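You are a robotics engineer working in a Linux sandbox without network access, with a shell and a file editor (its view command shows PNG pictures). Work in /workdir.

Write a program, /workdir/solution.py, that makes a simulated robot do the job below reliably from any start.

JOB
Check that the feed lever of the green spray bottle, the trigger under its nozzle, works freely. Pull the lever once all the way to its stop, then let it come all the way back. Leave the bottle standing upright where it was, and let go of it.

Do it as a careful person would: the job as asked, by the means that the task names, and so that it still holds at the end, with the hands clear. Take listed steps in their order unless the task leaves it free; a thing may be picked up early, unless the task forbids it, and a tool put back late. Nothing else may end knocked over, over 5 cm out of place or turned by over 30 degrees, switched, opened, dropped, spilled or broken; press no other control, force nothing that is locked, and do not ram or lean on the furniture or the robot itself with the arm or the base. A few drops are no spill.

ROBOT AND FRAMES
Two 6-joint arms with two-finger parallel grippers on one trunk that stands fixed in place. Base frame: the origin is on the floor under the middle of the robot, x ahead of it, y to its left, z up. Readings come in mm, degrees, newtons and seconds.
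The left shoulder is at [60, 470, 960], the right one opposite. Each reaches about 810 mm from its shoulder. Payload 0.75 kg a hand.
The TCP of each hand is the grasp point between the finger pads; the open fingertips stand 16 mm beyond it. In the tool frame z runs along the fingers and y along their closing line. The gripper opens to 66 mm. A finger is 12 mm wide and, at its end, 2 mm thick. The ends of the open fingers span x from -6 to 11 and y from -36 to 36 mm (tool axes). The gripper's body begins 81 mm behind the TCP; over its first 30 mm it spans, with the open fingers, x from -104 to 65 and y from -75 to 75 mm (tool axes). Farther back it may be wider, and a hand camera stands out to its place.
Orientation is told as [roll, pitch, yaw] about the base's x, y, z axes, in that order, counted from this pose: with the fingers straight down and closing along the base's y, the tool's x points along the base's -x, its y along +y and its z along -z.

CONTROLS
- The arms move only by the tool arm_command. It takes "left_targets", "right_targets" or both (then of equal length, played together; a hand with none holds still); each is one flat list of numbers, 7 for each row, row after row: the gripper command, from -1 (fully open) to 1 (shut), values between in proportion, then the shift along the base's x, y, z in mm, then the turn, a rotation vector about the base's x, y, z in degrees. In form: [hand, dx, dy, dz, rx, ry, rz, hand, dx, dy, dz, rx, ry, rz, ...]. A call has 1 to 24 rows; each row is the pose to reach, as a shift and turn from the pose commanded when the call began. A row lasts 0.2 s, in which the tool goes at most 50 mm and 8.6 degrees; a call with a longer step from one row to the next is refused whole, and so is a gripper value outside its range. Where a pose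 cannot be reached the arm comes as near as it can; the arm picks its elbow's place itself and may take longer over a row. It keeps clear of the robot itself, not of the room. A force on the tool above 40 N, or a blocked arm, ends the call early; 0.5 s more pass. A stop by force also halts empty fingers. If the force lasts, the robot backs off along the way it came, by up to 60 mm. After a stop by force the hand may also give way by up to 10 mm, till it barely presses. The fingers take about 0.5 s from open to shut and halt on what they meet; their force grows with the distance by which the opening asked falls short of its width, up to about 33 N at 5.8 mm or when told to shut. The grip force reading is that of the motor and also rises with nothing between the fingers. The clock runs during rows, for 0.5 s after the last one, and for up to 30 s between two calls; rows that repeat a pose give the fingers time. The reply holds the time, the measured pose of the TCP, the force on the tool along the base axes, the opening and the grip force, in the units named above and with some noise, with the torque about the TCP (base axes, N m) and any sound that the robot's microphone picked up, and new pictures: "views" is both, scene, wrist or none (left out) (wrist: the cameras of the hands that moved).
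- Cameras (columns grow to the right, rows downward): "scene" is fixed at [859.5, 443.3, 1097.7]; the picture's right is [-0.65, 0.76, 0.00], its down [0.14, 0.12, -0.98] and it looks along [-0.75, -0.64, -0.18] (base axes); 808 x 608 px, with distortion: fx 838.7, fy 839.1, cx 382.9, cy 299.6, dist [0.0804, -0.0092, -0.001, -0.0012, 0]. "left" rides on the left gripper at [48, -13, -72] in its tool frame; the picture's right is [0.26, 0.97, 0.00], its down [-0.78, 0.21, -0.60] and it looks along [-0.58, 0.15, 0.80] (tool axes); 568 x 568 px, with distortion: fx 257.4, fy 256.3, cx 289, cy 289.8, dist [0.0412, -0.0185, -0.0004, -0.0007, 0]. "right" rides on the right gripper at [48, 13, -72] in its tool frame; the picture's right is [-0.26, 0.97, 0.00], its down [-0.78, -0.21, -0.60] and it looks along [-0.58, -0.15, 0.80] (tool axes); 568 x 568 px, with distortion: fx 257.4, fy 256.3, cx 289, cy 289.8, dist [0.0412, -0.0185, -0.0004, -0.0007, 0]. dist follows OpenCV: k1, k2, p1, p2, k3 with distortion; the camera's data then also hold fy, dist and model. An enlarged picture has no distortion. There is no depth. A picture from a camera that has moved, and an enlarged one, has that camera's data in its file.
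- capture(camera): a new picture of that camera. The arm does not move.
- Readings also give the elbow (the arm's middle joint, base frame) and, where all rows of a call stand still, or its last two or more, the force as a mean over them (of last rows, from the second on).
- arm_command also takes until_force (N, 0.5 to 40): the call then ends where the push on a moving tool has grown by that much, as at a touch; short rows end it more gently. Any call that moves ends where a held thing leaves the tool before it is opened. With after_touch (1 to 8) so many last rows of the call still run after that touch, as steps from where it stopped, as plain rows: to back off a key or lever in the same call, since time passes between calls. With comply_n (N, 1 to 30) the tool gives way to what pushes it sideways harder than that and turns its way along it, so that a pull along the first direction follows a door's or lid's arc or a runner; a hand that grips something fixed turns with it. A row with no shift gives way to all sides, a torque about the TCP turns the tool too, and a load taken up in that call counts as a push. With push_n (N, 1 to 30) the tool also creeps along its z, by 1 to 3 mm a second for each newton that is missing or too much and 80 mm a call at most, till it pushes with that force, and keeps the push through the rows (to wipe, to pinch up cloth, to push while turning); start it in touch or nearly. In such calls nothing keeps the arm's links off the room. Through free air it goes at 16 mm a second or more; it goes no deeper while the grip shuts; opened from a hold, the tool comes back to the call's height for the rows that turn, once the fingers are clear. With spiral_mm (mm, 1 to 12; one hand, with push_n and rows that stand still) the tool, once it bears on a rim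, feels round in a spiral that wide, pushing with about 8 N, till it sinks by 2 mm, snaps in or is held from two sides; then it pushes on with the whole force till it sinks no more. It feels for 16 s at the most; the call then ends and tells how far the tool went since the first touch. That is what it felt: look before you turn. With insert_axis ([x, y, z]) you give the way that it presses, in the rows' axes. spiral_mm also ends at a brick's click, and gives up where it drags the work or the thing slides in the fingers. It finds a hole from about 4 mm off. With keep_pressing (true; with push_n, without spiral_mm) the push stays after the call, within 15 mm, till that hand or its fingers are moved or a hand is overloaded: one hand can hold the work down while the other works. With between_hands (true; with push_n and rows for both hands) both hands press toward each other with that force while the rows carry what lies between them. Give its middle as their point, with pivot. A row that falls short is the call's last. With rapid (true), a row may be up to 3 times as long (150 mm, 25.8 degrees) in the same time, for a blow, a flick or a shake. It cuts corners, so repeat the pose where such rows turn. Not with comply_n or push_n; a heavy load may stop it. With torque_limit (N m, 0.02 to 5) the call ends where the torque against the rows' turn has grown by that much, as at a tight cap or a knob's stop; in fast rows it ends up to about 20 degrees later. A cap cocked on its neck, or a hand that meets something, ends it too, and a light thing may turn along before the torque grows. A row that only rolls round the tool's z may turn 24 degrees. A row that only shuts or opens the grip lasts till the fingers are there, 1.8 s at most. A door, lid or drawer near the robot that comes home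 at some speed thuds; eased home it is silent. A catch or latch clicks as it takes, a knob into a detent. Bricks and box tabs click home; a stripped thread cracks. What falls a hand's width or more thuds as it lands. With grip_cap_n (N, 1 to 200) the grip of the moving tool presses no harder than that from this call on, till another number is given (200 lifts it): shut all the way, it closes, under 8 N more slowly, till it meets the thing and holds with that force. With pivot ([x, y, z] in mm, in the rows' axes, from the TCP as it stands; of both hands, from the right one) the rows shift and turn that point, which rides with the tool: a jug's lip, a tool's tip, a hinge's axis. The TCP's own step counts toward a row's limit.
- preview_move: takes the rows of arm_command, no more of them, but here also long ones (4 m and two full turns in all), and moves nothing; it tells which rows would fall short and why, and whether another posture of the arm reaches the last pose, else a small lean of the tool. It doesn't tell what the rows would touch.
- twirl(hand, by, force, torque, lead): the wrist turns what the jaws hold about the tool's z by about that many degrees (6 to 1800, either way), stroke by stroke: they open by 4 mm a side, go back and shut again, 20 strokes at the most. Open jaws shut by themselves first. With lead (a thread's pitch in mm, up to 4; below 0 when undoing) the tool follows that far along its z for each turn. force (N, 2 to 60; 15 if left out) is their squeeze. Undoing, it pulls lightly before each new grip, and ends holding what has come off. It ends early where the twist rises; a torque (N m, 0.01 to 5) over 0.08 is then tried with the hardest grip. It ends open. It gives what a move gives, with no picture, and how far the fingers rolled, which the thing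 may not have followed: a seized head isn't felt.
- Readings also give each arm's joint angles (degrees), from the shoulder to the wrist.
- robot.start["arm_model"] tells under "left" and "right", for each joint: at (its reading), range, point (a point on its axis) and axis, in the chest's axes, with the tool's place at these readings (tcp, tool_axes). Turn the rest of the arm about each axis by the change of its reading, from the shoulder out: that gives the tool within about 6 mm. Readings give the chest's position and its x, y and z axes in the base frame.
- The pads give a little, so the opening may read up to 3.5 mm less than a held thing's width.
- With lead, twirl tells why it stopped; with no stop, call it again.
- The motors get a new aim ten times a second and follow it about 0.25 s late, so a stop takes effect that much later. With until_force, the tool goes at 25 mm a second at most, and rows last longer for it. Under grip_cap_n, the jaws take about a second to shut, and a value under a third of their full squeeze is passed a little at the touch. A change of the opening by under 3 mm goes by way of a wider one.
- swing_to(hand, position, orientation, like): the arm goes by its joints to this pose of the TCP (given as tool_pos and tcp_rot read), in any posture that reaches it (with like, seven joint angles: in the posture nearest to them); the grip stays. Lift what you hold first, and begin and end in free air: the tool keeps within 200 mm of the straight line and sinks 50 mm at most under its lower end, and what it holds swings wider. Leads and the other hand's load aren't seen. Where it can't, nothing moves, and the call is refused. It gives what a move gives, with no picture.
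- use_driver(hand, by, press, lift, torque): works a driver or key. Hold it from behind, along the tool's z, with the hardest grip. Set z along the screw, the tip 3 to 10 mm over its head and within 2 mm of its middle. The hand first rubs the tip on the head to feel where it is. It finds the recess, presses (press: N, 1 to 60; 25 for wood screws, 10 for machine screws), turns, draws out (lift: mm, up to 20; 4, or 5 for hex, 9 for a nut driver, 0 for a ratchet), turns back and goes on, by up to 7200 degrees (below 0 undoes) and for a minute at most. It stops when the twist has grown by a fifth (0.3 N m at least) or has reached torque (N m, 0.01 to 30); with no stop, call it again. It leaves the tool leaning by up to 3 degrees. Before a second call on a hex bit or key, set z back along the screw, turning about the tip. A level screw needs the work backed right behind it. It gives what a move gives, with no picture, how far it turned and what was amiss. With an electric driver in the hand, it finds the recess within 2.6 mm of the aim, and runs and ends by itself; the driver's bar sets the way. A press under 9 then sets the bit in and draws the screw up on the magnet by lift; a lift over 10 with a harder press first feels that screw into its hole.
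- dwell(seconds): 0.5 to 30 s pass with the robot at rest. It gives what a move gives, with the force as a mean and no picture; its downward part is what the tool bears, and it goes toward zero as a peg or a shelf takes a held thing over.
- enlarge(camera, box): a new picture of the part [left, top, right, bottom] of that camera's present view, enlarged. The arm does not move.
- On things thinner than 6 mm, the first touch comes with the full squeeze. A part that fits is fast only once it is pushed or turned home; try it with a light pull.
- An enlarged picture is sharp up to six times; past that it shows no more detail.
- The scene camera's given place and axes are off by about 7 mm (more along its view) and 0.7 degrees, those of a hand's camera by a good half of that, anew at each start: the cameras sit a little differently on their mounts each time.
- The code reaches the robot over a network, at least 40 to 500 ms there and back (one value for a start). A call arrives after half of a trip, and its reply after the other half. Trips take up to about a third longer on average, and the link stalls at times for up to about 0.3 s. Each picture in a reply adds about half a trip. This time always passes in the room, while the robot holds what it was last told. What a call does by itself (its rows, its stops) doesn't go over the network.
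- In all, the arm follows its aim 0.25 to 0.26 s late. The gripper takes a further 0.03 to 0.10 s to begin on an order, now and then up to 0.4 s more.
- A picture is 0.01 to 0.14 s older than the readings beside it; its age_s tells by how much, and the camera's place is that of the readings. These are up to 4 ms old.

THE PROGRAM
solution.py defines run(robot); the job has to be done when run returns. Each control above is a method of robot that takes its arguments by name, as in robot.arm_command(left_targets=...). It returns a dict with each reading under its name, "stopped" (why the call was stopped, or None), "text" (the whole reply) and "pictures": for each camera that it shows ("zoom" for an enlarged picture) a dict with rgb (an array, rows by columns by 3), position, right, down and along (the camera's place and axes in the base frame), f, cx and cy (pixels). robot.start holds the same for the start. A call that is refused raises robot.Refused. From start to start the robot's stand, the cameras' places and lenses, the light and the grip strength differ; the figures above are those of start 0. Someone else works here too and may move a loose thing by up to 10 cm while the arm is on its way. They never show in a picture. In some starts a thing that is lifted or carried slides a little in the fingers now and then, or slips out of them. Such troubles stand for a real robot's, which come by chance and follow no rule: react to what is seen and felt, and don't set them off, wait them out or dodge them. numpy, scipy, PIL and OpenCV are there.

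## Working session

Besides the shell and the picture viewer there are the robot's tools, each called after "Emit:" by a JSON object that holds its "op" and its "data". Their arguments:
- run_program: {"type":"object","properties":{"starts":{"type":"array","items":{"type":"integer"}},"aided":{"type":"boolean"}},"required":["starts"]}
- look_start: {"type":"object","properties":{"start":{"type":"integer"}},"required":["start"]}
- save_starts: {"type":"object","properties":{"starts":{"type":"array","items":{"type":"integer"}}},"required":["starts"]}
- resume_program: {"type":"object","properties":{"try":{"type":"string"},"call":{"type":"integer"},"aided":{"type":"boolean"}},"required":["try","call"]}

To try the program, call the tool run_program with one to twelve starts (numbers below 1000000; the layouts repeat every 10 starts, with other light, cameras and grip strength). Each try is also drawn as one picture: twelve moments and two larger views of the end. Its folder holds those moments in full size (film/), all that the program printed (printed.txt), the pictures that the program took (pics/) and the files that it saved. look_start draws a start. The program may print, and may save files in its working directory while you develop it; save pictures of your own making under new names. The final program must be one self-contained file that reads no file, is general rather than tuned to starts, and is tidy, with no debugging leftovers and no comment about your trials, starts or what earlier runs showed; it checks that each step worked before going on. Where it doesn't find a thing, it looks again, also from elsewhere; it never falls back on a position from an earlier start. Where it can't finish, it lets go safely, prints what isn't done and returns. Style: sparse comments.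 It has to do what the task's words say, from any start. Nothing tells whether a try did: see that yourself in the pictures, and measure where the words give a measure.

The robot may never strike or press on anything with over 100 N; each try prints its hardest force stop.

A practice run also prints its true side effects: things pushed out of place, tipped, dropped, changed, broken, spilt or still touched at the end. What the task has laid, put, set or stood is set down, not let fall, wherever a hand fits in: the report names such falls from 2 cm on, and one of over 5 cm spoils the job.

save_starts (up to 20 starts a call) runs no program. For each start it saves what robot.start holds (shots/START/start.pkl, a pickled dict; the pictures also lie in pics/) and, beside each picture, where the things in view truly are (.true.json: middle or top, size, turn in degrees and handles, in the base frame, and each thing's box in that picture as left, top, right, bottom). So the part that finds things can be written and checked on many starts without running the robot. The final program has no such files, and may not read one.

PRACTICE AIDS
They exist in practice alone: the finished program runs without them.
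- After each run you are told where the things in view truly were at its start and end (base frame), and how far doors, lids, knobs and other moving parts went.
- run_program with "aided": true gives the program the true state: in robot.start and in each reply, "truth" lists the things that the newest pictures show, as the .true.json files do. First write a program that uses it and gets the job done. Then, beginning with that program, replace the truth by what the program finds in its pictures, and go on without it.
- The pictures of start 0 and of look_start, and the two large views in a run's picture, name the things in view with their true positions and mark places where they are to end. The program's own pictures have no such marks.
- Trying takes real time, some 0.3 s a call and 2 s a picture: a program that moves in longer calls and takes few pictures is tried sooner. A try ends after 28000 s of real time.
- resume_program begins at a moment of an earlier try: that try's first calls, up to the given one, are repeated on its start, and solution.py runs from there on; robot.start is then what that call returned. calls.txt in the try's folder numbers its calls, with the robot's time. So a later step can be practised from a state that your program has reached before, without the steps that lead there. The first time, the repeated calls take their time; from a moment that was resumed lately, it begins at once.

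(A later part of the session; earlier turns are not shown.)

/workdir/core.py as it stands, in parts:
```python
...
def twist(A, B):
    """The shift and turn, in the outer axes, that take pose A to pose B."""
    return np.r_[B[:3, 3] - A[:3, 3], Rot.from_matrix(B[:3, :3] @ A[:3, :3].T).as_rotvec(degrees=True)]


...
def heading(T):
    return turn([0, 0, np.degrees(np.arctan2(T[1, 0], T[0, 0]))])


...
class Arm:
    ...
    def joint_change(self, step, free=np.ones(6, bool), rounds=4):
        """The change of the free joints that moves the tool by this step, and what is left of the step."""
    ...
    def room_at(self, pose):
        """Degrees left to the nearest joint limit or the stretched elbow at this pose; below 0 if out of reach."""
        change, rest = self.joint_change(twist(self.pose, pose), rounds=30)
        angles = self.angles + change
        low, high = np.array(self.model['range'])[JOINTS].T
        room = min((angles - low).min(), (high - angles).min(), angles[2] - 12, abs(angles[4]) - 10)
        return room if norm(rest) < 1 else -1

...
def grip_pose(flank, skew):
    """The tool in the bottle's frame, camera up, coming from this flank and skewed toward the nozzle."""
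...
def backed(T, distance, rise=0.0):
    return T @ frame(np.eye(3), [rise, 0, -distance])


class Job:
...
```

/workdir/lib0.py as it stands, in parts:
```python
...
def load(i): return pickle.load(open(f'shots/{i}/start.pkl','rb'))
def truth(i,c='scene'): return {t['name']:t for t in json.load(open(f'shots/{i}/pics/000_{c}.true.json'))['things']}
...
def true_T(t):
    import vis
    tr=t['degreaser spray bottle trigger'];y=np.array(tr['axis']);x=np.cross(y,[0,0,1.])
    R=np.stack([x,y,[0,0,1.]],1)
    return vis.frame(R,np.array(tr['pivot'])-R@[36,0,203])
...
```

```bash
cd /workdir && ls && cat core.py
```

```text
arm.py
ba.py
ba_init.pkl
core.py
dev.py
fing.py
lib0.py
pics
runs
shape.pkl
shots
solution.py
start0
t1.py
t2.py
t3.py
tri.py
vis.py
"""Pull the spray bottle's trigger once: one hand comes in level from the side and squeezes
the trigger against the collar, steered by an outline model fitted to the hand camera's pictures."""
import cv2
import numpy as np
from numpy.linalg import inv, norm
from scipy.spatial.transform import Rotation as Rot

# The bottle, in mm: origin on the neck's axis at the foot, x toward the nozzle, z up.
# Round parts are rows of (z, half length[, half width]), flat ones outlines of (x, z).
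BODY = [(2, 40, 24.7), (7, 40.9, 25.6), (32, 40.7, 26.3), (71, 40.8, 26.2), (81, 39.8, 25.3), (91, 35.8, 22.9),
        (103.2, 29.6, 18.9), (115.3, 23.6, 18.6), (125.5, 18.6, 17.6), (134.6, 14.1, 14.4), (143, 13.3, 13.4),
        (164, 13.4, 13.6)]
COLLAR = [(161.9, 16.4), (179.3, 16.5), (179.9, 16.1)]
STEM = [(182, 10.9), (196, 10.9)]
LEVER = [(30.5, 204.4), (37.3, 204.4), (44.9, 174), (41, 176.2), (42.2, 156.4), (40.2, 156.1)]
NOZZLE = [(45.5, 206.8), (56.1, 206.8), (56.1, 219.3), (45.5, 219.2)]
HEAD = [(40.6, 204.5), (40.5, 220.4), (-20.9, 217.1), (-25.5, 214.6), (13.7, 196), (-29.3, 209.9), (-19.2, 194.3),
        (-36.2, 185.1), (-33.3, 182.7)]
HINGE = np.array([35.0, 0, 203])
NECK = np.array([0, 0, 162.0])
STROKE = 20.0
GREEN, ORANGE, WHITE = range(3)

# Corners of a finger in the tool frame, y counted outward from half the opening.
FINGER = np.array([(8.3, -0.06, 15.9), (-1.45, -0.19, 15.8), (-24.8, 6.24, -48), (18.26, 5.84, -38),
                   (8.3, 1.77, 15.9), (17.3, 21.63, -29.7)])
FINGER_EDGES = [(0, 1, 6), (1, 2, 30), (0, 3, 16), (4, 5, 20)]
OPEN = 66.0
JAW_STEP = 3.2
GRIP_HEIGHT = 156.5

JOINTS = [0, 1, 3, 4, 5, 6]
SLACK = np.array([0.28, 2.65, 1.1, 0.4, 0.5, 0.35])

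STANDOFF = 200.0
# Stations on the way in: distance from the grip, and how far off (across, in height) the hand may leave each.
STATIONS = [(110, 15, 20), (55, 4, 6), (27, 0.8, 2), (18, 1.2, 2.5), (9, 1.3, 2.5), (0, 1.3, 1.5)]


class Trouble(Exception):
    pass


class Disturbed(Trouble):
    """The approach has to begin anew."""


def frame(R, p):
    T = np.eye(4)
    T[:3, :3], T[:3, 3] = R, p
    return T


def apply(T, points):
    return np.asarray(points, float) @ T[:3, :3].T + T[:3, 3]


def turn(vector):
    return Rot.from_rotvec(vector, degrees=True).as_matrix()


def twist(A, B):
    """The shift and turn, in the outer axes, that take pose A to pose B."""
    return np.r_[B[:3, 3] - A[:3, 3], Rot.from_matrix(B[:3, :3] @ A[:3, :3].T).as_rotvec(degrees=True)]


def moved(T, step):
    return frame(turn(step[3:]) @ T[:3, :3], T[:3, 3] + step[:3])


def nudged(T, step, about=np.zeros(3)):
    """T after a step in its own axes."""
    R = turn(step[3:6])
    return T @ frame(R, step[:3] + about - R @ about)


def heading(T):
    return turn([0, 0, np.degrees(np.arctan2(T[1, 0], T[0, 0]))])


def ramp(x, low, high):
    return np.clip((x - low) / (high - low), 0, 1)


def eased(n):
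    s = np.linspace(0, 1, n + 1)[1:]
    return s * s * (3 - 2 * s)


def rings(rows):
    a = np.linspace(0, 2 * np.pi, 40, endpoint=False)
    c, s = np.cos(a), np.sin(a)
    out = []
    for row in rows:
        power = 2 + 0.6 * ramp(row[1] / row[-1], 1, 1.5)
        k = (np.abs(c) ** power + np.abs(s) ** power) ** (-1 / power)
        out.append(np.stack([row[1] * c * k, row[-1] * s * k, np.full(len(a), row[0])], 1))
    return out


def slab(corners, half_width, rounding):
    ball = np.array([p for p in np.ndindex(3, 3, 3) if p != (1, 1, 1)]) - 1.0
    ball *= rounding / norm(ball, axis=1)[:, None]
    return np.vstack([ball + (x, y, z) for x, z in corners for y in (-half_width, half_width)])


PARTS = [('body', GREEN, np.vstack(rings(BODY[i:i + 2]))) for i in range(len(BODY) - 1)] + [
    ('collar', ORANGE, np.vstack(rings(COLLAR))), ('stem', ORANGE, np.vstack(rings(STEM))),
    ('lever', ORANGE, slab(LEVER[:4], 5, 2)), ('lever', ORANGE, slab(LEVER[2:], 5, 2)),
    ('head', WHITE, slab(HEAD[:7], 8.8, 3.5)), ('head', WHITE, slab(HEAD[5:], 8.8, 3.5)),
    ('nozzle', ORANGE, slab(NOZZLE, 6.3, 1.7))]


def pulled(points, angle):
    return (points - HINGE) @ turn([0, angle, 0]).T + HINGE


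def far_to_near(T):
    eye = inv(T)[:3, 3]
    rank = dict(body=1, collar=2, stem=3, head=5, lever=4 if eye[0] > 0 else 0, nozzle=6 if eye[0] > 45 else 4)
    return sorted(PARTS, key=lambda part: rank[part[0]])


def likeness(rgb):
    """How green, orange and white each colour is, from 0 to 1."""
    r, g, b = np.moveaxis(rgb, -1, 0)
    top = rgb.max(-1)
    hue = (g - b) / np.maximum(r - b, 1)
    green = ramp((g - np.maximum(r, b)) / (g + 12), 0.08, 0.22)
    orange = ramp((r - b) / (r + 15), 0.2, 0.38) * ramp(hue, 0.15, 0.3) * ramp(hue, 1.15, 1.0)
    white = ramp((top - rgb.min(-1)) / (top + 10), 0.25, 0.15) * ramp(top, 50, 75)
    return np.stack([green, orange, white], -1)


class View:
    def __init__(self, picture):
        self.rgb = np.asarray(picture['rgb'], np.float32)
        self.f = np.array([picture['f'], picture.get('fy', picture['f'])])
        self.centre = np.array([picture['cx'], picture['cy']])
        self.dist = np.asarray(picture.get('dist', np.zeros(5)), float)
        axes = np.stack([picture['right'], picture['down'], picture['along']], 1)
        self.pose = frame(Rot.from_matrix(axes).as_matrix(), picture['position'])
        self.hidden = np.zeros(self.rgb.shape[:2], np.uint8)
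        self.hidden_beyond = 0.0

    def project(self, points):
        xy = points[:, :2] / np.maximum(points[:, 2:], 1)
        x, y = xy.T
        k1, k2, p1, p2, k3 = self.dist
        r = np.minimum(x * x + y * y, 2.6)
        bend = np.stack([2 * p1 * x * y + p2 * (r + 2 * x * x), p1 * (r + 2 * y * y) + 2 * p2 * x * y], 1)
        return (xy * (1 + r * (k1 + r * (k2 + r * k3)))[:, None] + bend) * self.f + self.centre

    def rays(self, pixels):
        """Unit directions in the base frame."""
        K = np.array([[self.f[0], 0, self.centre[0]], [0, self.f[1], self.centre[1]], [0, 0, 1]])
        xy = cv2.undistortPoints(np.asarray(pixels, float).reshape(-1, 1, 2), K, self.dist)[:, 0]
        rays = np.c_[xy, np.ones(len(xy))] @ self.pose[:3, :3].T
        return rays / norm(rays, axis=1)[:, None]

    def hide_fingers(self, mount, gap):
        solid = np.vstack([FINGER, [(-25, 24, -48), (19, 24, -42)]]) + [0, gap / 2, 0]
        for side in (-1, 1):
            pixels = self.project(apply(mount, solid * [1, side, 1]))
            cv2.fillConvexPoly(self.hidden, cv2.convexHull(pixels.round().astype(np.int32)), 1)
        self.hidden = cv2.dilate(self.hidden, np.ones((7, 7)))
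        self.hidden_beyond = apply(mount, [0, 0, 16])[2]

    def shows(self, points):
        pixels = self.project(points)
        ok = (pixels >= 4).all(1) & (pixels < np.array(self.hidden.shape[::-1]) - 5).all(1) & (points[:, 2] > 10)
        u, v = pixels[ok].astype(int).T
        ok[ok] = (self.hidden[v, u] == 0) | (points[ok, 2] < self.hidden_beyond)
        return ok

    def scan(self, pixels, normals, reach):
        """Colours and their slope across an edge, at half-pixel steps."""
        steps = np.arange(-reach - 3, reach + 3.1, 0.5)
        line = pixels[:, None] + normals[:, None] * steps[:, None]
        along = normals[:, None, ::-1] * [1, -1]
        rgb = sum(cv2.remap(self.rgb, (line + k * along).astype(np.float32), None, cv2.INTER_LINEAR,
                            borderMode=cv2.BORDER_REPLICATE) for k in (-1, 0, 1)) / 3
        slope = norm(rgb[:, 8:-4] - rgb[:, 4:-8], axis=2) + norm(rgb[:, 7:-5] - rgb[:, 5:-7], axis=2)
        return rgb, slope


def best_edges(slope, merit, reach):
    """The offset and merit of the best slope peak in each scan."""
    steps = np.linspace(-reach, reach, slope.shape[1])
    a, b, c = slope[:, :-2], slope[:, 1:-1], slope[:, 2:]
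    merit = merit[:, 1:-1] * (b >= a) * (b > c)
    exact = steps[1:-1] + 0.25 * np.clip((a - c) / np.minimum(a - 2 * b + c, -1e-6), -1, 1)
    pick = np.arange(len(slope)), (merit * np.exp(-0.5 * (steps[1:-1] / reach) ** 2)).argmax(1)
    return exact[pick], merit[pick]


def finger_points(gap):
    """Points on the fingers' straight edges, and the edges' directions."""
    points, along = [], []
    for side in (-1, 1):
        corners = (FINGER + [0, gap / 2, 0]) * [1, side, 1]
        for a, b, n in FINGER_EDGES:
            points.append(np.linspace(corners[a], corners[b], n + 2)[1:-1])
            along.append(np.tile(corners[b] - corners[a], (n, 1)))
    return np.vstack(points), np.vstack(along)


def fit_mount(views, gap, nominal):
    """The tool's pose in the hand camera's frame, from the fingers' edges, and the share of them matched."""
    lens = views[0]
    points, along = finger_points(gap)

    def sketch(x, points=points):
        return lens.project(apply(nudged(nominal, x), points))

    def normals_at(x):
        d = sketch(x, points + 0.01 * along) - sketch(x)
        return d[:, ::-1] * [1, -1] / norm(d, axis=1)[:, None]

    x = np.zeros(6)
    normals = normals_at(x)
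    grid = np.stack(np.meshgrid(*[np.arange(-12, 12.1, 0.9)] * 3), -1).reshape(-1, 3)
    slopes = [np.dstack(np.gradient(cv2.GaussianBlur(np.log(v.rgb.mean(2) + 20), (0, 0), 2))[::-1]) for v in views]
    scores = []
    for batch in np.array_split(grid, 16):
        pixels = sketch(x, (points + batch[:, None]).reshape(-1, 3)).reshape(len(batch), -1, 2).astype(np.float32)
        sampled = np.stack([cv2.remap(slope, pixels, None, cv2.INTER_LINEAR) for slope in slopes])
        across, lengthwise = (sampled * normals).sum(3), (sampled * normals[:, ::-1] * [1, -1]).sum(3)
        scores.append(np.clip(np.abs(across) - np.abs(lengthwise), 0, 0.03).mean((0, 2)))
    x[:3] = grid[np.concatenate(scores).argmax()]

    prior = np.array([0.05, 0.05, 0.05, 40, 40, 40])
    for reach in (6, 4, 3, 2):
        pixels, normals = sketch(x), normals_at(x)
        slope = np.vstack([v.scan(pixels, normals, reach)[1] for v in views])
        shift, strength = best_edges(slope, slope, reach)
        trust = ramp(strength, 10, 35) * np.tile(lens.shows(apply(nudged(nominal, x), points)), len(views))
        J = np.stack([((sketch(x + 1e-3 * e) - pixels) * normals).sum(1) / 1e-3 for e in np.eye(6)], 1)
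        J = np.tile(J, (len(views), 1))
        dx = np.zeros(6)
        for scale in (1, 0.5, 0.3):
            w = trust / (1 + ((J @ dx - shift) / (scale * reach)) ** 2) ** 2
            dx = np.linalg.solve(J.T @ (J * w[:, None]) + np.diag(prior), J.T @ (w * shift) - prior * x)
        x = x + dx
    return nudged(nominal, x), np.mean((np.abs(J @ dx - shift) < 1) & (trust > 0.3))


def outline(view, T, angle):
    """Model points on the bottle's visible outlines, with their picture normals, colours and parts."""
    hulls = []
    for name, colour, points in far_to_near(T):
        seen = apply(T, pulled(points, angle) if name == 'lever' else points)
        xy = seen[:, :2] / np.maximum(seen[:, 2:], 1) * view.f
        a = cv2.convexHull(xy.astype(np.float32), returnPoints=False)[:, 0]
        b = np.roll(a, -1)
        length = norm(xy[b] - xy[a], axis=1) + 1e-9
        sides = (xy[b] - xy[a])[:, ::-1] * [1, -1] / length[:, None]
        ends = np.cumsum(length)
        at = np.arange(0.5, ends[-1], max(3.0, ends[-1] / 150))
        e = np.searchsorted(ends, at)
        t = ((ends[e] - at) / length[e])[:, None]
        za, zb = seen[a[e], 2:], seen[b[e], 2:]
        u = t * zb / (t * zb + (1 - t) * za)
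        hulls.append(dict(name=name, colour=colour, sides=sides, offsets=(sides * xy[a]).sum(1), normals=sides[e],
                          xy=xy[a[e]] * t + xy[b[e]] * (1 - t), points=points[a[e]] * u + points[b[e]] * (1 - u)))
    columns = []
    for i, hull in enumerate(hulls):
        keep = np.ones(len(hull['xy']), bool)
        for j, other in enumerate(hulls):
            if j > i or (j < i and other['colour'] == hull['colour']):
                margin = 2 if other['name'] != hull['name'] else -0.02 if hull['name'] == 'body' else 0.02
                keep[keep] = (hull['xy'][keep] @ other['sides'].T - other['offsets']).max(1) > margin
        columns.append((hull['points'][keep], hull['normals'][keep], np.full(keep.sum(), hull['colour']),
                        np.full(keep.sum(), hull['name'])))
    return [np.concatenate(column) for column in zip(*columns)]


class Fit:
    """The bottle's pose T in the camera's frame and its lever's angle, fitted to a picture's edges."""

    def __init__(self, view, T, angle=0.0, lever_free=False):
        self.T, self.angle, self.quality, self.matched = T, angle, 0.0, 0
        for reach in (14, 10, 7, 5, 3, 3):
            points, normals, colours, names = outline(view, self.T, self.angle)
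            shown = view.shows(self.placed(points, names))
            if shown.sum() < 40:
                return
            points, normals, colours, names = points[shown], normals[shown], colours[shown], names[shown]
            pixels = view.project(self.placed(points, names))
            rgb, slope = view.scan(pixels, normals, reach)
            like = np.take_along_axis(likeness(rgb), colours[:, None, None], 2)[..., 0]
            inside = (like[:, :-12] + like[:, 2:-10]) / 2
            outside = (like[:, 12:] + like[:, 10:-2]) / 2 * np.where(colours == WHITE, 0.4, 0.85)[:, None]
            shift, merit = best_edges(slope, (slope > 12) * np.sqrt(slope) * inside * (1 - outside), reach)
            trust = (merit > 1.3) * np.where(colours == WHITE, 0.3, 1.0)

            def misfit(x):
                gaps = ((view.project(self.placed(points, names, x)) - pixels) * normals).sum(1) - shift
                lean = np.degrees(view.pose[2, :3] @ nudged(self.T, x)[:3, :2])
                return np.r_[gaps, 0.5 * lean, x[6] * (0.02 if lever_free else 100)]

            x = np.zeros(7)
            r = misfit(x)
            J = np.stack([(misfit(1e-3 * e) - r) / 1e-3 for e in np.eye(7)], 1)
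            for scale in (1, 0.5, 0.3, 0.2):
                w = np.r_[trust / (1 + ((r + J @ x)[:-3] / (scale * reach)) ** 2) ** 2, 1, 1, 1]
                x = -np.linalg.solve(J.T @ (J * w[:, None]) + 0.02 * reach * np.eye(7), J.T @ (w * r))
            good = (trust > 0) & (np.abs(misfit(x)[:-3]) < 1.3)
            self.T, self.angle = nudged(self.T, x, NECK), self.angle + x[6]
        self.matched = good.sum()
        self.quality = min(good[names == n].sum() / max((names == n).sum(), 12) for n in ('body', 'collar', 'lever'))

    def placed(self, points, names, x=np.zeros(7)):
        points = np.where((names == 'lever')[:, None], pulled(points, self.angle + x[6]), points)
        return apply(nudged(self.T, x, NECK), points)

    @property
    def sure(self):
        return self.quality > 0.5


def rough_poses(view):
    """Poses of an upright bottle under the tops of the largest green patches, the likeliest first."""
    like = likeness(cv2.GaussianBlur(view.rgb, (0, 0), 1))
    green = cv2.morphologyEx((like[..., GREEN] > 0.7).astype(np.uint8), cv2.MORPH_OPEN, np.ones((5, 5)))
    _, patches, stats, _ = cv2.connectedComponentsWithStats(green)
    gain = (like * [1.6, 6, 1] - [0.6, 3, 1]) * (view.hidden == 0)[..., None]
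    gain = cv2.resize(np.dstack([np.zeros(green.shape), gain]), None, fx=0.25, fy=0.25, interpolation=cv2.INTER_AREA)
    to_camera = inv(view.pose)
    found = []
    for patch in 1 + np.argsort(-stats[1:, cv2.CC_STAT_AREA])[:3]:
        if stats[patch, cv2.CC_STAT_AREA] < 250:
            break
        rays = view.rays(np.argwhere(patches == patch)[:, ::-1])
        ray = rays[rays[:, 2] >= np.percentile(rays[:, 2], 98)].mean(0)
        across = np.cross(ray, [0, 0, 1])

        def pose(x):
            neck = view.pose[:3, 3] + np.exp(x[0]) * ray + x[2] * across + [0, 0, x[3]]
            return to_camera @ frame(turn([0, 0, x[1]]), neck - NECK)

        def score(x):
            T = pose(x)
            labels = np.zeros(gain.shape[:2], np.uint8)
            for _, colour, points in far_to_near(T):
                pixels = np.clip(view.project(apply(T, points[::3])) / 4, -2000, 2000)
                cv2.fillConvexPoly(labels, cv2.convexHull((pixels * 8).astype(np.int32)), colour + 1, shift=3)
            return np.take_along_axis(gain, labels[..., None], 2).sum()

        far = max(np.arange(4.1, 7.1, 0.1), key=lambda d: max(score([d, yaw, 0, 0]) for yaw in (0, 60, 180, 240)))
        for yaw in range(0, 360, 45):
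            x = np.array([far, yaw, 0, 0])
            best = score(x)
            for size in (1, 1, 1, 0.5, 0.5, 0.25):
                for step in np.diag([0.06, 12, 4, 4]) * size:
                    best, x = max([(best, x)] + [(score(y), y) for y in (x - step, x + step)], key=lambda s: s[0])
            found.append((best, pose(x)))
    return [T for best, T in sorted(found, key=lambda s: -s[0])[:4] if best > 0]


def locate(view):
    fits = [Fit(view, T) for T in rough_poses(view)]
    return max((fit for fit in fits if fit.sure), key=lambda fit: fit.matched, default=None)


class Arm:
    def __init__(self, robot, side):
        self.robot, self.side = robot, side
        start = robot.start
        self.model = start['arm_model'][side]
        self.chest = frame(np.array(start['chest axes']).T, start['chest position'])
        self.read(start)
        self.first_view = View(start['pictures'][side])
        self.mount = inv(self.first_view.pose) @ self.pose
        self.aim, self.gap_aim = self.pose, OPEN
        self.forget_slack()

    def read(self, reply):
        R = Rot.from_euler('xyz', reply[self.side + '_tcp_rot'], degrees=True).as_matrix()
        self.pose = frame(R @ np.diag([-1.0, 1, -1]), reply[self.side + '_tool_pos'])
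        self.angles = np.array(reply[self.side + '_joint angles'])[JOINTS]
        self.gap, self.force = reply[self.side + '_finger_gap'], reply[self.side + '_gripper_force']

    def view(self):
        return View(self.robot.capture(camera=self.side)['pictures'][self.side])

    def chain(self, angles):
        """The tool's pose at these joint angles, and its Jacobian."""
        T, hinges = self.chest, []
        for j, angle in zip(JOINTS, angles):
            axis, point = np.array(self.model['axis'][j]), np.array(self.model['point'][j])
            hinges.append((T[:3, :3] @ axis, apply(T, point)))
            R = turn(axis * (angle - self.model['at'][j]))
            T = T @ frame(R, point - R @ point)
        T = T @ frame(np.array(self.model['tool_axes']).T, self.model['tcp'])
        return T, np.stack([np.r_[np.radians(np.cross(a, T[:3, 3] - p)), a] for a, p in hinges], 1)

    def joint_change(self, step, free=np.ones(6, bool), rounds=4):
        """The change of the free joints that moves the tool by this step, and what is left of the step."""
        goal = moved(self.chain(self.angles)[0], step)
        change = np.zeros(6)
        for k in range(rounds):
            T, J = self.chain(self.angles + change)
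            d = np.linalg.lstsq(J[:, free], twist(T, goal), rcond=1e-3)[0]
            change[free] += d / max(1, np.abs(d).max() / 12)
        return change, twist(self.chain(self.angles + change)[0], goal)

    def room_at(self, pose):
        """Degrees left to the nearest joint limit or the stretched elbow at this pose; below 0 if out of reach."""
        change, rest = self.joint_change(twist(self.pose, pose), rounds=30)
        angles = self.angles + change
        low, high = np.array(self.model['range'])[JOINTS].T
        room = min((angles - low).min(), (high - angles).min(), angles[2] - 12, abs(angles[4]) - 10)
        return room if norm(rest) < 1 else -1

    def lag(self):
        return self.joint_change(twist(self.pose, self.aim))[0]

    def forget_slack(self):
        middle = self.lag() * (np.arange(6) != 1)
        self.lag_up, self.lag_down = middle + SLACK / 2, middle - SLACK / 2

    def play(self, poses, gaps=None):
        gaps = [self.gap_aim] * len(poses) if gaps is None else gaps
        for first in range(0, len(poses), 24):
            batch = list(zip(poses, gaps))[first:first + 24]
            rows = [float(v) for pose, gap in batch for v in (1 - 2 * gap / OPEN, *twist(self.aim, pose))]
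            reply = self.robot.arm_command(**{self.side + '_targets': rows}, views='none')
            self.read(reply)
            self.aim, self.gap_aim = batch[-1]
            if reply['stopped']:
                self.aim = self.pose
                self.forget_slack()
                raise Disturbed(f'the {self.side} arm was stopped: {reply["stopped"]}')

    def travel(self, *goals):
        poses = [self.aim]
        for goal in goals:
            begin = poses[-1]
            step = twist(begin, goal)
            n = int(max(norm(step[:3]) / 28, norm(step[3:]) / 5.4)) + 2
            poses += [moved(begin, step * s) for s in eased(n)]
        self.play(poses[1:] + poses[-1:])
        self.forget_slack()

    def shift(self, step, gap=None):
        """A short, exact move: each joint's friction slack is taken up first, and learnt from the outcome."""
        change = self.joint_change(step)[0]
        if abs(change[1]) < 0.25:
            change = self.joint_change(step, free=np.arange(6) != 1)[0]
        up, down = change > 0.04, change < -0.04
        lag = self.lag()
        resting = np.clip(lag, self.lag_down + 0.15 * SLACK, self.lag_up - 0.15 * SLACK)
        take_up = np.where(up, self.lag_up, np.where(down, self.lag_down, resting)) - lag
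        n = int(max(norm(step[:3]) / 12, norm(step[3:]) / 2)) + 2
        path = [take_up / 2, take_up] + [take_up + change * s for s in eased(n)]
        begin = self.chain(self.angles + lag)[0]
        poses = [moved(self.aim, twist(begin, self.chain(self.angles + lag + q)[0])) for q in path]
        gap = self.gap_aim if gap is None else gap
        self.play(poses + poses[-1:], [self.gap_aim] * 3 + [gap] * n)
        lag = self.lag()
        self.lag_up = np.where(up, 0.2 * self.lag_up + 0.8 * lag, self.lag_up)
        self.lag_down = np.where(down, 0.2 * self.lag_down + 0.8 * lag, self.lag_down)
        width = np.clip(self.lag_up - self.lag_down, 0.85 * SLACK, 1.15 * SLACK)
        self.lag_up = np.where(down, self.lag_down + width, self.lag_up)
        self.lag_down = np.where(up, self.lag_up - width, self.lag_down)


def grip_pose(flank, skew):
    """The tool in the bottle's frame, camera up, coming from this flank and skewed toward the nozzle."""
    z = turn([0, 0, flank * skew]) @ [0, -flank, 0]
    y = np.cross(z, [0, 0, 1])
    held = np.vstack([rings(COLLAR)[0], slab([(43.6, 166)], 5, 2)])
    middle = y * ((held @ y).max() + (held @ y).min()) / 2 + z * (z[0] * 22 - 2)
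    return frame(np.stack([[0, 0, 1], y, z], 1), middle + [0, 0, GRIP_HEIGHT])


def backed(T, distance, rise=0.0):
    return T @ frame(np.eye(3), [rise, 0, -distance])


class Job:
    def __init__(self, robot):
        self.robot = robot
        self.arms = [Arm(robot, 'left'), Arm(robot, 'right')]
        self.arm = None
        self.bottle = None
        self.course = np.eye(3)
        self.lever = 0.0
        self.todo = ['pull the lever to its stop', 'let it come back', 'leave the bottle standing, hands clear']

    def survey(self):
        """Find the bottle with whichever camera shows it."""
        view = View(self.robot.capture(camera='scene')['pictures']['scene'])
        fit = locate(view)
        if not fit:
            raise Trouble('the bottle was not found')
        self.bottle = view.pose @ fit.T
        self.course = heading(self.bottle)

    def choose(self):
        upright = frame(self.course, apply(self.bottle, NECK) - NECK)
        options = []
        for arm in self.arms:
            for flank in (1, -1):
                for skew in (5, 12, 20, 28, -4, -12, -20):
                    grip = grip_pose(flank, skew)
                    room = min(arm.room_at(backed(upright @ grip, d)) for d in (0, STANDOFF))
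                    if room > 0:
                        options.append((abs(skew - 5) + 1.5 * max(0, 36 - room) + (arm.side == 'right'), arm, grip))
        if not options:
            raise Trouble('the bottle is out of reach')
        _, self.arm, self.grip = min(options, key=lambda option: option[0])
        return backed(upright @ self.grip, STANDOFF, 35)

    def look(self, lever=None):
        """Fit the bottle in the hand camera; gives the tool's pose in the bottle's frame."""
        arm = self.arm
        for _ in range(2):
            view = arm.view()
            view.hide_fingers(arm.mount, arm.gap)
            expected = arm.mount @ inv(arm.pose) @ self.bottle
            fit = Fit(view, expected, lever or 0.0, lever is not None)
            if not fit.sure:
                fit = locate(view)
            if fit:
                self.bottle, self.lever = arm.pose @ inv(arm.mount) @ fit.T, fit.angle
                self.here = inv(fit.T) @ arm.mount
                return
        raise Disturbed('the hand camera lost the bottle')

    def error(self, distance):
        """The step to the station at this distance, in the grip's axes."""
        step = twist(self.here, backed(self.grip, distance))
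        return np.r_[step[:3] @ self.grip[:3, :3], step[3:] @ self.grip[:3, :3]]

    def step_to(self, distance):
        arm = self.arm
        before, pose = self.here, arm.pose
        step = twist(self.here, backed(self.grip, distance))
        arm.shift(np.r_[self.course @ step[:3], self.bottle[:3, :3] @ step[3:]])
        self.look()

    def approach(self):
        arm = self.arm
        for distance, across, height in STATIONS:
            for _ in range(8):
                self.step_to(distance)
                e = self.error(distance)
                if abs(e[1]) < across and abs(e[0]) < height and abs(e[2]) < height + 1 and norm(e[3:]) < height + 0.5:
                    break
            else:
                raise Disturbed('the hand did not line up with the lever')

    def work_jaws(self, gap, expected):
        """Move the jaws while the hand gives way, so that the finger behind the collar stays where it is."""
        arm = self.arm
        goal = moved(self.start, np.r_[self.rear * max(0, self.span - expected) / 2, 0, 0, 0])
        arm.shift(twist(arm.pose, goal), gap)
        self.look(np.clip((self.span - arm.gap) * 1.55, 0, STROKE))

    def pull(self):
        arm = self.arm
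        self.start, self.span = arm.pose, 60.0
        self.rear = -self.course @ self.grip[:3, 1] * np.sign(self.grip[0, 1])
        while True:
            gap = arm.gap
            self.work_jaws(arm.gap_aim - JAW_STEP, max(arm.gap - JAW_STEP, self.span - 13))
            if arm.gap - arm.gap_aim > 6:
                break

    def release(self):
        arm = self.arm
        while arm.gap_aim < OPEN - 1:
            gap = min(OPEN, arm.gap_aim + JAW_STEP)
            self.work_jaws(gap, max(arm.gap, gap + 1))

    def withdraw(self):
        for distance in (0, 9, 18, 30, 60, 110):
            self.step_to(distance)

    def do(self):
        self.survey()
        standoff = self.choose()
        arm = self.arm
        high = max(arm.pose[2, 3], standoff[2, 3] + 110)
        arm.travel(*[frame(T[:3, :3], [*T[:2, 3], high]) for T in (arm.aim, standoff)], standoff)
        arm.mount, share = fit_mount([arm.first_view, arm.view()], OPEN, arm.mount)
        self.share = share
        self.look()
        self.approach()
        self.pull()
        self.release()
        self.withdraw()


def run(robot):
    Job(robot).do()
```

```bash
cd /workdir && cat dev.py && cat lib0.py && cat t3.py && ls runs runs/004_start1 && cat runs/004_start1/printed.txt | head -50
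```

```text
import pickle, traceback
np.set_printoptions(precision=1, suppress=True, linewidth=190)
LOG = []
class Spy:
    def __init__(self, robot):
        self.r = robot; self.start = robot.start; self.Refused = robot.Refused; self.t = 0; self.truth = None; self.last = robot.start
    def capture(self, **k):
        r = self.r.capture(**k); LOG.append((self.last, r)); self.truth = r.get('truth'); return r
    def arm_command(self, **k):
        r = self.r.arm_command(**k); self.t = r['time_s']; self.last = r
        if r['stopped'] or 'sound' in r['text']: print('REPLY', r['stopped'], [l for l in r['text'].split('\n') if 'sound' in l])
        return r
    def __getattr__(self, n): return getattr(self.r, n)
_look = Job.look
def look(self, *a, **k):
    _look(self, *a, **k)
    t = self.robot.truth; s = ''
    if t:
        t = {t['name']: t for t in (t if isinstance(t, list) else t['things'])}
        tr, b = t.get('degreaser spray bottle trigger'), t.get('degreaser spray bottle')
        if tr and b: s = f"| true {tr['now']} pv {tr['pivot']} yaw {b['yaw']} tilt {b['tilt']}"
    arm = self.arm
    print(f"{self.robot.t:5.1f} q{LASTQ[0]:.2f}", -self.error(0), f"gap {arm.gap_aim:.1f}/{arm.gap} F {arm.force} lever {self.lever:.1f}", apply(self.bottle, NECK), s)
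Job.look = look
LASTQ = [0]
_init = Fit.__init__
def init(self, *a, **k):
    _init(self, *a, **k); LASTQ[0] = self.quality
Fit.__init__ = init
_fm = fit_mount
def fit_mount(views, gap, nominal):
    M, q = _fm(views, gap, nominal); print('mount', twist(np.eye(4), inv(nominal) @ M), round(q, 2)); return M, q
_run = run
def run(robot):
    try: _run(Spy(robot))
    finally: pickle.dump(LOG, open('log.pkl', 'wb'))
import pickle,json,numpy as np,cv2
def load(i): return pickle.load(open(f'shots/{i}/start.pkl','rb'))
def truth(i,c='scene'): return {t['name']:t for t in json.load(open(f'shots/{i}/pics/000_{c}.true.json'))['things']}
def proj(p,P):
    P=np.atleast_2d(np.asarray(P,float))-np.asarray(p['position'])
    z=P@np.asarray(p['along']);x=P@np.asarray(p['right'])/z;y=P@np.asarray(p['down'])/z
    d=p.get('dist')
    if d is not None:
        r=x*x+y*y;k=1+d[0]*r+d[1]*r*r+d[4]*r**3
        x,y=x*k+2*d[2]*x*y+d[3]*(r+2*x*x),y*k+d[2]*(r+2*y*y)+2*d[3]*x*y
    return np.stack([p['cx']+p['f']*x,p['cy']+p.get('fy',p['f'])*y],1)
from scipy.spatial.transform import Rotation as Rot
from scipy.optimize import least_squares
def fk(m,q,allp=False):
    R=np.eye(3);t=np.zeros(3);pts=[]
    for a,p,ax,qq in zip(m['at'],m['point'],m['axis'],q):
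        ax=np.array(ax);p=np.array(p)
        pts.append(R@p+t)
        if np.linalg.norm(ax)<.5: continue
        r=Rot.from_rotvec(ax/np.linalg.norm(ax)*np.radians(qq-a)).as_matrix()
        t=t+R@(p-r@p);R=R@r
    out=R@np.array(m['tcp'])+t+[0,0,960],R@np.array(m['tool_axes']).T
    return (out,np.array(pts)+[0,0,960]) if allp else out
def ik(m,P,R,q0):
    idx=[0,1,3,4,5,6]
    def f(x):
        q=np.zeros(7);q[idx]=x
        p,r=fk(m,q)
        return np.r_[p-P,200*Rot.from_matrix(r@R.T).as_rotvec()]
    s=least_squares(f,np.array(q0)[idx]);q=np.zeros(7);q[idx]=s.x
    return q,s.cost
def logs(run,i): return {t:(h,st,r) for t,h,st,r in pickle.load(open(f'runs/{run}_start{i}/log.pkl','rb'))}
def grid(ims,n,name='pics/m0.png',size=None):
    ims=[cv2.resize(i,size,interpolation=cv2.INTER_AREA) if size else i for i in ims]
    while len(ims)%n: ims.append(ims[0]*0)
    cv2.imwrite(name,np.vstack([np.hstack(ims[j:j+n]) for j in range(0,len(ims),n)])[:,:,::-1])
def true_T(t):
    import vis
    tr=t['degreaser spray bottle trigger'];y=np.array(tr['axis']);x=np.cross(y,[0,0,1.])
    R=np.stack([x,y,[0,0,1.]],1)
    return vis.frame(R,np.array(tr['pivot'])-R@[36,0,203])
def things(r):
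    t=r['truth']
    return {t['name']:t for t in (t if isinstance(t,list) else t['things'])}
def draw(view,fit,S=1):
    im=cv2.resize(view.rgb.astype(np.uint8),None,fx=S,fy=S,interpolation=cv2.INTER_CUBIC)
    if fit:
      for p,g in zip(fit['pixels'],fit['good']):
        cv2.circle(im,tuple(int(v) for v in ((p+.5)*S-.5)*8),8,(0,0,255) if g else (255,0,0),-1,cv2.LINE_AA,3)
    return im
def tool_T(st,h):
    import vis
    return vis.frame(Rot.from_euler('xyz',st[h+'_tcp_rot'],degrees=True).as_matrix()@np.diag([-1.,1,-1]),st[h+'_tool_pos'])
def nominal(h):
    import vis
    s=1 if h=='left' else -1
    al=np.array([-.5764,.1529*s,.8028]);r=np.array([.2567*s,.9665,0])
    return vis.inv(vis.frame(Rot.from_matrix(np.stack([r,np.cross(al,r),al],1)).as_matrix(),[48.2,-12.6*s,-72.2]))
from lib0 import *
import core,time
np.set_printoptions(precision=1,suppress=True,linewidth=150)
class R:
    def __init__(s,i): s.start=load(i)
    def capture(s,camera): return s.start
for i in range(20):
    t=time.time();j=core.Job(R(i));j.survey();t1=time.time();so=j.choose()
    print(i,core.twist(true_T(truth(i)),j.bottle),j.arm.side,j.grip[:3,3],j.grip[:3,2],round(j.arm.room_at(core.backed(so,-200,-35))),round(t1-t,1),round(time.time()-t1,1))
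runs:
002_start0
003_start1
003_start10
003_start11
003_start12
003_start2
003_start3
003_start4
003_start5
003_start6
003_start7
003_start8
003_start9
004_start1
004_start2
004_start6

runs/004_start1:
calls.txt
film
film.png
log.pkl
pics
printed.txt
solution.py
creep [ 0.7  -0.2   0.1  -0.06 -0.11 -0.1 ]
[65] 0.7 66.1
[64] 0.8 66.1
[63, 62, 61, 60] 1.9 60.1
[56.5] 1.2 56.2
[55, 54, 53, 52, 51, 50, 49, 48, 47, 46] 3.7 46.3
[47, 48, 49, 50, 51, 52, 53, 54] 2.6 54.2
[66] 1.0 65.8
moving [65, 64, 63, 62, 61, 60, 59, 58, 57, 56] 2.6 60.0
moving [57, 58, 59, 60, 61, 62, 63, 64] 2.1 62.9
```

```bash
cd /workdir && cat > t4.py <<'EOF'
from lib0 import *
import core,time
from core import *
np.set_printoptions(precision=1,suppress=True,linewidth=150)
class R:
    def __init__(s,i): s.start=load(i)
    def capture(s,camera): return s.start
for i in (0,1,2):
    j=core.Job(R(i));j.bottle=true_T(truth(i));j.course=heading(j.bottle)
    print(i,j.bottle[:3,3], np.degrees(np.arctan2(j.bottle[1,0],j.bottle[0,0])))
    if i==0: print(j.arms[0].model['range'])
    for arm,flank in ((j.arms[0],1),(j.arms[1],-1)):
      for skew in (5,12,20,-4,-12):
        for d in (0,200):
            pose=backed(j.bottle@grip_pose(flank,skew),d)
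            change,rest=arm.joint_change(twist(arm.pose,pose),rounds=30)
            print(arm.side,skew,d,arm.angles+change,round(norm(rest),1),round(arm.room_at(pose),1))
EOF
python3 t4.py
```

```text
0 [509.  50. 780.] 0.0
[[-175.0, 175.0], [-104.0, 70.0], [0.0, 0.0], [2.0, 178.0], [-175.0, 175.0], [-105.0, 126.0], [-175.0, 175.0]]
left 5 0 [ 26.2  47.   80.8 110.4  65.8  47.8] 0.0 23.0
left 5 200 [  2.7  37.6 100.9  95.8  84.8  41.3] 0.0 32.4
left 12 0 [ 28.   44.1  86.9 118.8  61.   41.3] 0.0 25.9
left 12 200 [  4.3  32.  113.  103.5  80.7  33.9] 0.0 38.0
left 20 0 [ 30.5  41.4  92.6 130.1  56.3  33.3] 0.0 28.6
left 20 200 [  7.8  26.7 125.  114.9  77.2  25.4] 0.0 43.3
left -4 0 [ 24.5  51.8  70.9 101.4  72.8  55.6] 0.0 18.2
left -4 200 [ 2.2 46.2 82.5 88.9 91.4 51.3] 0.0 23.8
left -12 0 [23.6 57.2 59.6 95.3 79.6 62.7] 0.0 12.8
left -12 200 [ 2.7 56.3 61.5 85.6 98.2 61.9] 0.0 13.7
right 5 0 [ 35.6  56.6  61.1 111.8  54.8  55.3] 0.0 13.4
right 5 200 [ 15.7  39.7  96.4 105.3  75.8  41.9] 0.0 30.3
right 12 0 [ 37.5  53.2  68.1 121.4  49.4  46.8] 0.0 16.8
right 12 200 [ 18.7  34.4 108.  115.2  71.9  33.5] 0.0 35.6
right 20 0 [ 40.1  50.4  73.9 134.5  44.3  36.1] 0.0 19.6
right 20 200 [ 23.9  29.6 118.6 129.4  68.6  24. ] 0.0 40.4
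right -4 0 [ 33.7  62.8  48.2 101.7  62.4  66.1] 0.0 7.2
right -4 200 [13.6 48.5 77.8 95.8 82.3 53.3] 0.0 21.5
right -12 0 [32.4 73.1 27.3 93.9 69.9 78.9] 0.0 -3.1
right -12 200 [12.9 59.6 54.9 90.5 89.1 65.5] 0.0 10.4
1 [509.   0. 780.] 0.0
left 5 0 [ 31.1  51.2  72.2 111.9  60.6  50.7] 0.0 18.8
left 5 200 [  9.3  38.4  99.3 100.6  80.5  41.3] 0.0 31.6
left 12 0 [ 32.9  48.2  78.6 120.8  55.6  43.4] 0.0 21.8
left 12 200 [ 11.6  33.  111.1 109.5  76.5  33.4] 0.0 37.0
left 20 0 [ 35.5  45.5  84.2 132.8  50.7  34.2] 0.0 24.5
left 20 200 [ 16.1  27.9 122.5 122.3  73.2  24.5] 0.0 42.1
left -4 0 [ 29.2  56.4  61.4 102.4  67.9  59.6] 0.0 13.6
left -4 200 [ 7.9 47.1 80.8 92.4 87.  51.9] 0.0 22.9
left -12 0 [28.1 63.  47.9 95.9 75.  68.2] 0.0 7.0
left -12 200 [ 7.8 57.6 59.  88.1 93.8 63.2] 0.0 12.4
right 5 0 [ 31.1  51.2  72.2 111.9  60.6  50.7] 0.0 18.8
right 5 200 [  9.3  38.4  99.4 100.6  80.5  41.3] 0.0 31.6
right 12 0 [ 33.   48.1  78.6 120.8  55.6  43.4] 0.0 21.9
right 12 200 [ 11.6  32.9 111.2 109.5  76.5  33.4] 0.0 37.1
right 20 0 [ 35.5  45.5  84.3 132.9  50.8  34.2] 0.0 24.5
right 20 200 [ 16.1  27.9 122.6 122.3  73.2  24.5] 0.0 42.1
right -4 0 [ 29.3  56.4  61.4 102.4  67.9  59.6] 0.0 13.6
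right -4 200 [ 8.  47.  80.9 92.4 87.  51.9] 0.0 23.0
right -12 0 [28.2 62.9 48.  95.9 75.  68.2] 0.0 7.1
right -12 200 [ 7.9 57.5 59.2 88.1 93.8 63.2] 0.0 12.5
2 [559.   0. 780.] 0.0
left 5 0 [ 28.5  60.3  53.5 105.   59.6  62.1] 0.0 9.7
left 5 200 [ 8.4 45.1 85.1 98.8 79.8 49. ] 0.0 24.9
left 12 0 [ 30.2  56.   62.4 113.4  53.8  53.9] 0.0 14.0
left 12 200 [ 10.4  38.7  98.6 106.9  75.   40.4] 0.0 31.3
left 20 0 [ 32.4  52.4  69.8 124.8  47.9  44. ] 0.0 17.6
left 20 200 [ 14.1  33.  111.2 118.9  70.8  30.9] 0.0 37.0
left -4 0 [27.  69.1 35.4 96.1 67.8 74.3] 0.0 0.9
left -4 200 [ 7.3 55.9 62.4 91.6 87.1 61.6] 0.0 14.1
left -12 0 [26.  81.8  9.5 90.4 75.6 88.6] 12.2 -1
left -12 200 [ 7.2 75.2 22.9 89.4 94.7 81.8] 0.0 -5.2
right 5 0 [ 28.5  60.2  53.4 104.9  59.6  62.2] 0.0 9.8
right 5 200 [ 8.4 45.  85.  98.8 79.8 49.1] 0.0 25.0
right 12 0 [ 30.1  55.9  62.3 113.2  53.7  54. ] 0.0 14.1
right 12 200 [ 10.4  38.7  98.5 106.8  75.   40.5] 0.0 31.3
right 20 0 [ 32.4  52.3  69.8 124.7  47.8  44.1] 0.0 17.7
right 20 200 [ 14.1  32.9 111.1 118.8  70.8  30.9] 0.0 37.1
right -4 0 [27.  69.1 35.2 96.  67.8 74.4] 0.0 0.9
right -4 200 [ 7.2 55.9 62.3 91.6 87.1 61.7] 0.0 14.1
right -12 0 [26.  79.2 14.6 91.  75.7 85.9] 12.6 -1
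right -12 200 [ 7.2 75.5 22.3 89.4 94.7 82.1] 0.0 -5.5
```

Emit:
{"op": "run_program", "data": {"starts": [0], "aided": true}}

```text
start 0: the program crashed; ended at 37 s after 24 calls; force stops 0; side effects: degreaser is still touched; degreaser trigger is still touched; picture: runs/005_start0/film.png
truly, at the start (base frame, mm): degreaser spray bottle trigger middle [549.0, 50.0, 960.0], turned to -0.0 degrees (shut 0.0, open 20.0); degreaser spray bottle middle [519.0, 50.0, 892.0], turned 180.0 degrees; spanner middle [680.0, 220.0, 784.0], turned -84.0 degrees
truly, at the end (base frame, mm): degreaser spray bottle trigger middle [546.0, 50.0, 961.0], turned to 3.4 degrees (shut 0.0, open 20.0); degreaser spray bottle middle [518.0, 50.0, 893.0], turned 179.0 degrees; wire brush middle [675.0, -69.0, 794.0], turned 83.0 degrees; near left strap middle [877.0, 134.0, 805.0], turned to 0.0 degrees (shut 0.0, open 50.0); sanding block middle [670.0, -330.0, 795.0], turned -98.0 degrees
truly, parts that move: degreaser spray bottle trigger turns from 0 (shut) to 20 (open) degrees: -0 at the start, -0 to 3.6 on the way, 3.4 at the end; near left strap turns from 0 (shut) to 50 (open) degrees: 0 at the start, 0 to 0 on the way, 0 at the end
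 -0.0 [517.6  56.8 943.5] | true -0.0 pv [545.0, 50.0, 983.0] yaw 180.0 tilt 0
 21.1 q0.96 [ -1.3  -0.6 -27.5   0.2  -0.1  -0.1] gap 66.0/66.0 F 0.1 lever 0.0 [516.6  56.1 943.6] | true -0.0 pv [545.0, 50.0, 983.0] yaw 180.0 tilt 0
 23.4 q0.94 [ -0.6   1.  -17.3  -0.2  -0.3   0. ] gap 66.0/66.0 F 0.1 lever 0.0 [516.2  56.  943.9] | true -0.0 pv [545.0, 50.0, 983.0] yaw 180.0 tilt 0
 25.6 q0.93 [-1.   0.2 -9.2  0.1  0.2  0. ] gap 66.0/66.0 F 0.0 lever 0.0 [515.8  56.5 943.7] | true -0.0 pv [545.0, 50.0, 983.0] yaw 180.0 tilt 0
 27.9 q0.91 [ 0.1 -0.4 -0.   0.1 -0.  -0.1] gap 66.0/66.0 F 0.2 lever 0.0 [515.5  55.9 943.8] | true -0.0 pv [545.0, 50.0, 983.0] yaw 180.0 tilt 0
 30.2 q0.93 [ 0.  -0.5  0.2 -0.  -0.   0.1] gap 62.8/63.2 F 0.1 lever 0.1 [515.4  56.  943.8] | true -0.0 pv [545.0, 50.0, 983.0] yaw 180.0 tilt 0
 32.6 q0.94 [ 0.5  0.2  0.3 -0.   0.2 -0.1] gap 59.6/61.9 F 1.0 lever 0.1 [515.5  55.8 943.6] | true -0.0 pv [545.0, 50.0, 983.0] yaw 180.0 tilt 0
 34.9 q0.93 [-0.3  0.9  0.5  0.6  0.2 -0.5] gap 56.4/58.0 F 5.2 lever 3.6 [516.3  57.  943.9] | true 3.6 pv [546.0, 51.0, 983.0] yaw 180.0 tilt 0
REPLY stopped in row 5 (left hand): the held thing left the tool; the commanded pose is now the measured one []
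Traceback (most recent call last):
  File "solution.py", line 634, in run
    try: _run(Spy(robot))
         ~~~~^^^^^^^^^^^^
  File "solution.py", line 598, in run
    Job(robot).do()
    ~~~~~~~~~~~~~^^
  File "solution.py", line 592, in do
    self.pull()
    ~~~~~~~~~^^
  File "solution.py", line 568, in pull
    self.work_jaws(arm.gap_aim - JAW_STEP, max(arm.gap - JAW_STEP, self.span - 13))
    ~~~~~~~~~~~~~~^^^^^^^^^^^^^^^^^^^^^^^^^^^^^^^^^^^^^^^^^^^^^^^^^^^^^^^^^^^^^^^^^
  File "solution.py", line 559, in work_jaws
    arm.shift(twist(arm.pose, goal), gap)
    ~~~~~~~~~^^^^^^^^^^^^^^^^^^^^^^^^^^^^
  File "solution.py", line 460, in shift
    self.play(poses + poses[-1:], [self.gap_aim] * 3 + [gap] * n)
    ~~~~~~~~~^^^^^^^^^^^^^^^^^^^^^^^^^^^^^^^^^^^^^^^^^^^^^^^^^^^^
  File "solution.py", line 434, in play
    raise Disturbed(f'the {self.side} arm was stopped: {reply["stopped"]}')
<run_path>.Disturbed: the left arm was stopped: stopped in row 5 (left hand): the held thing left the tool; the commanded pose is now the measured one
```

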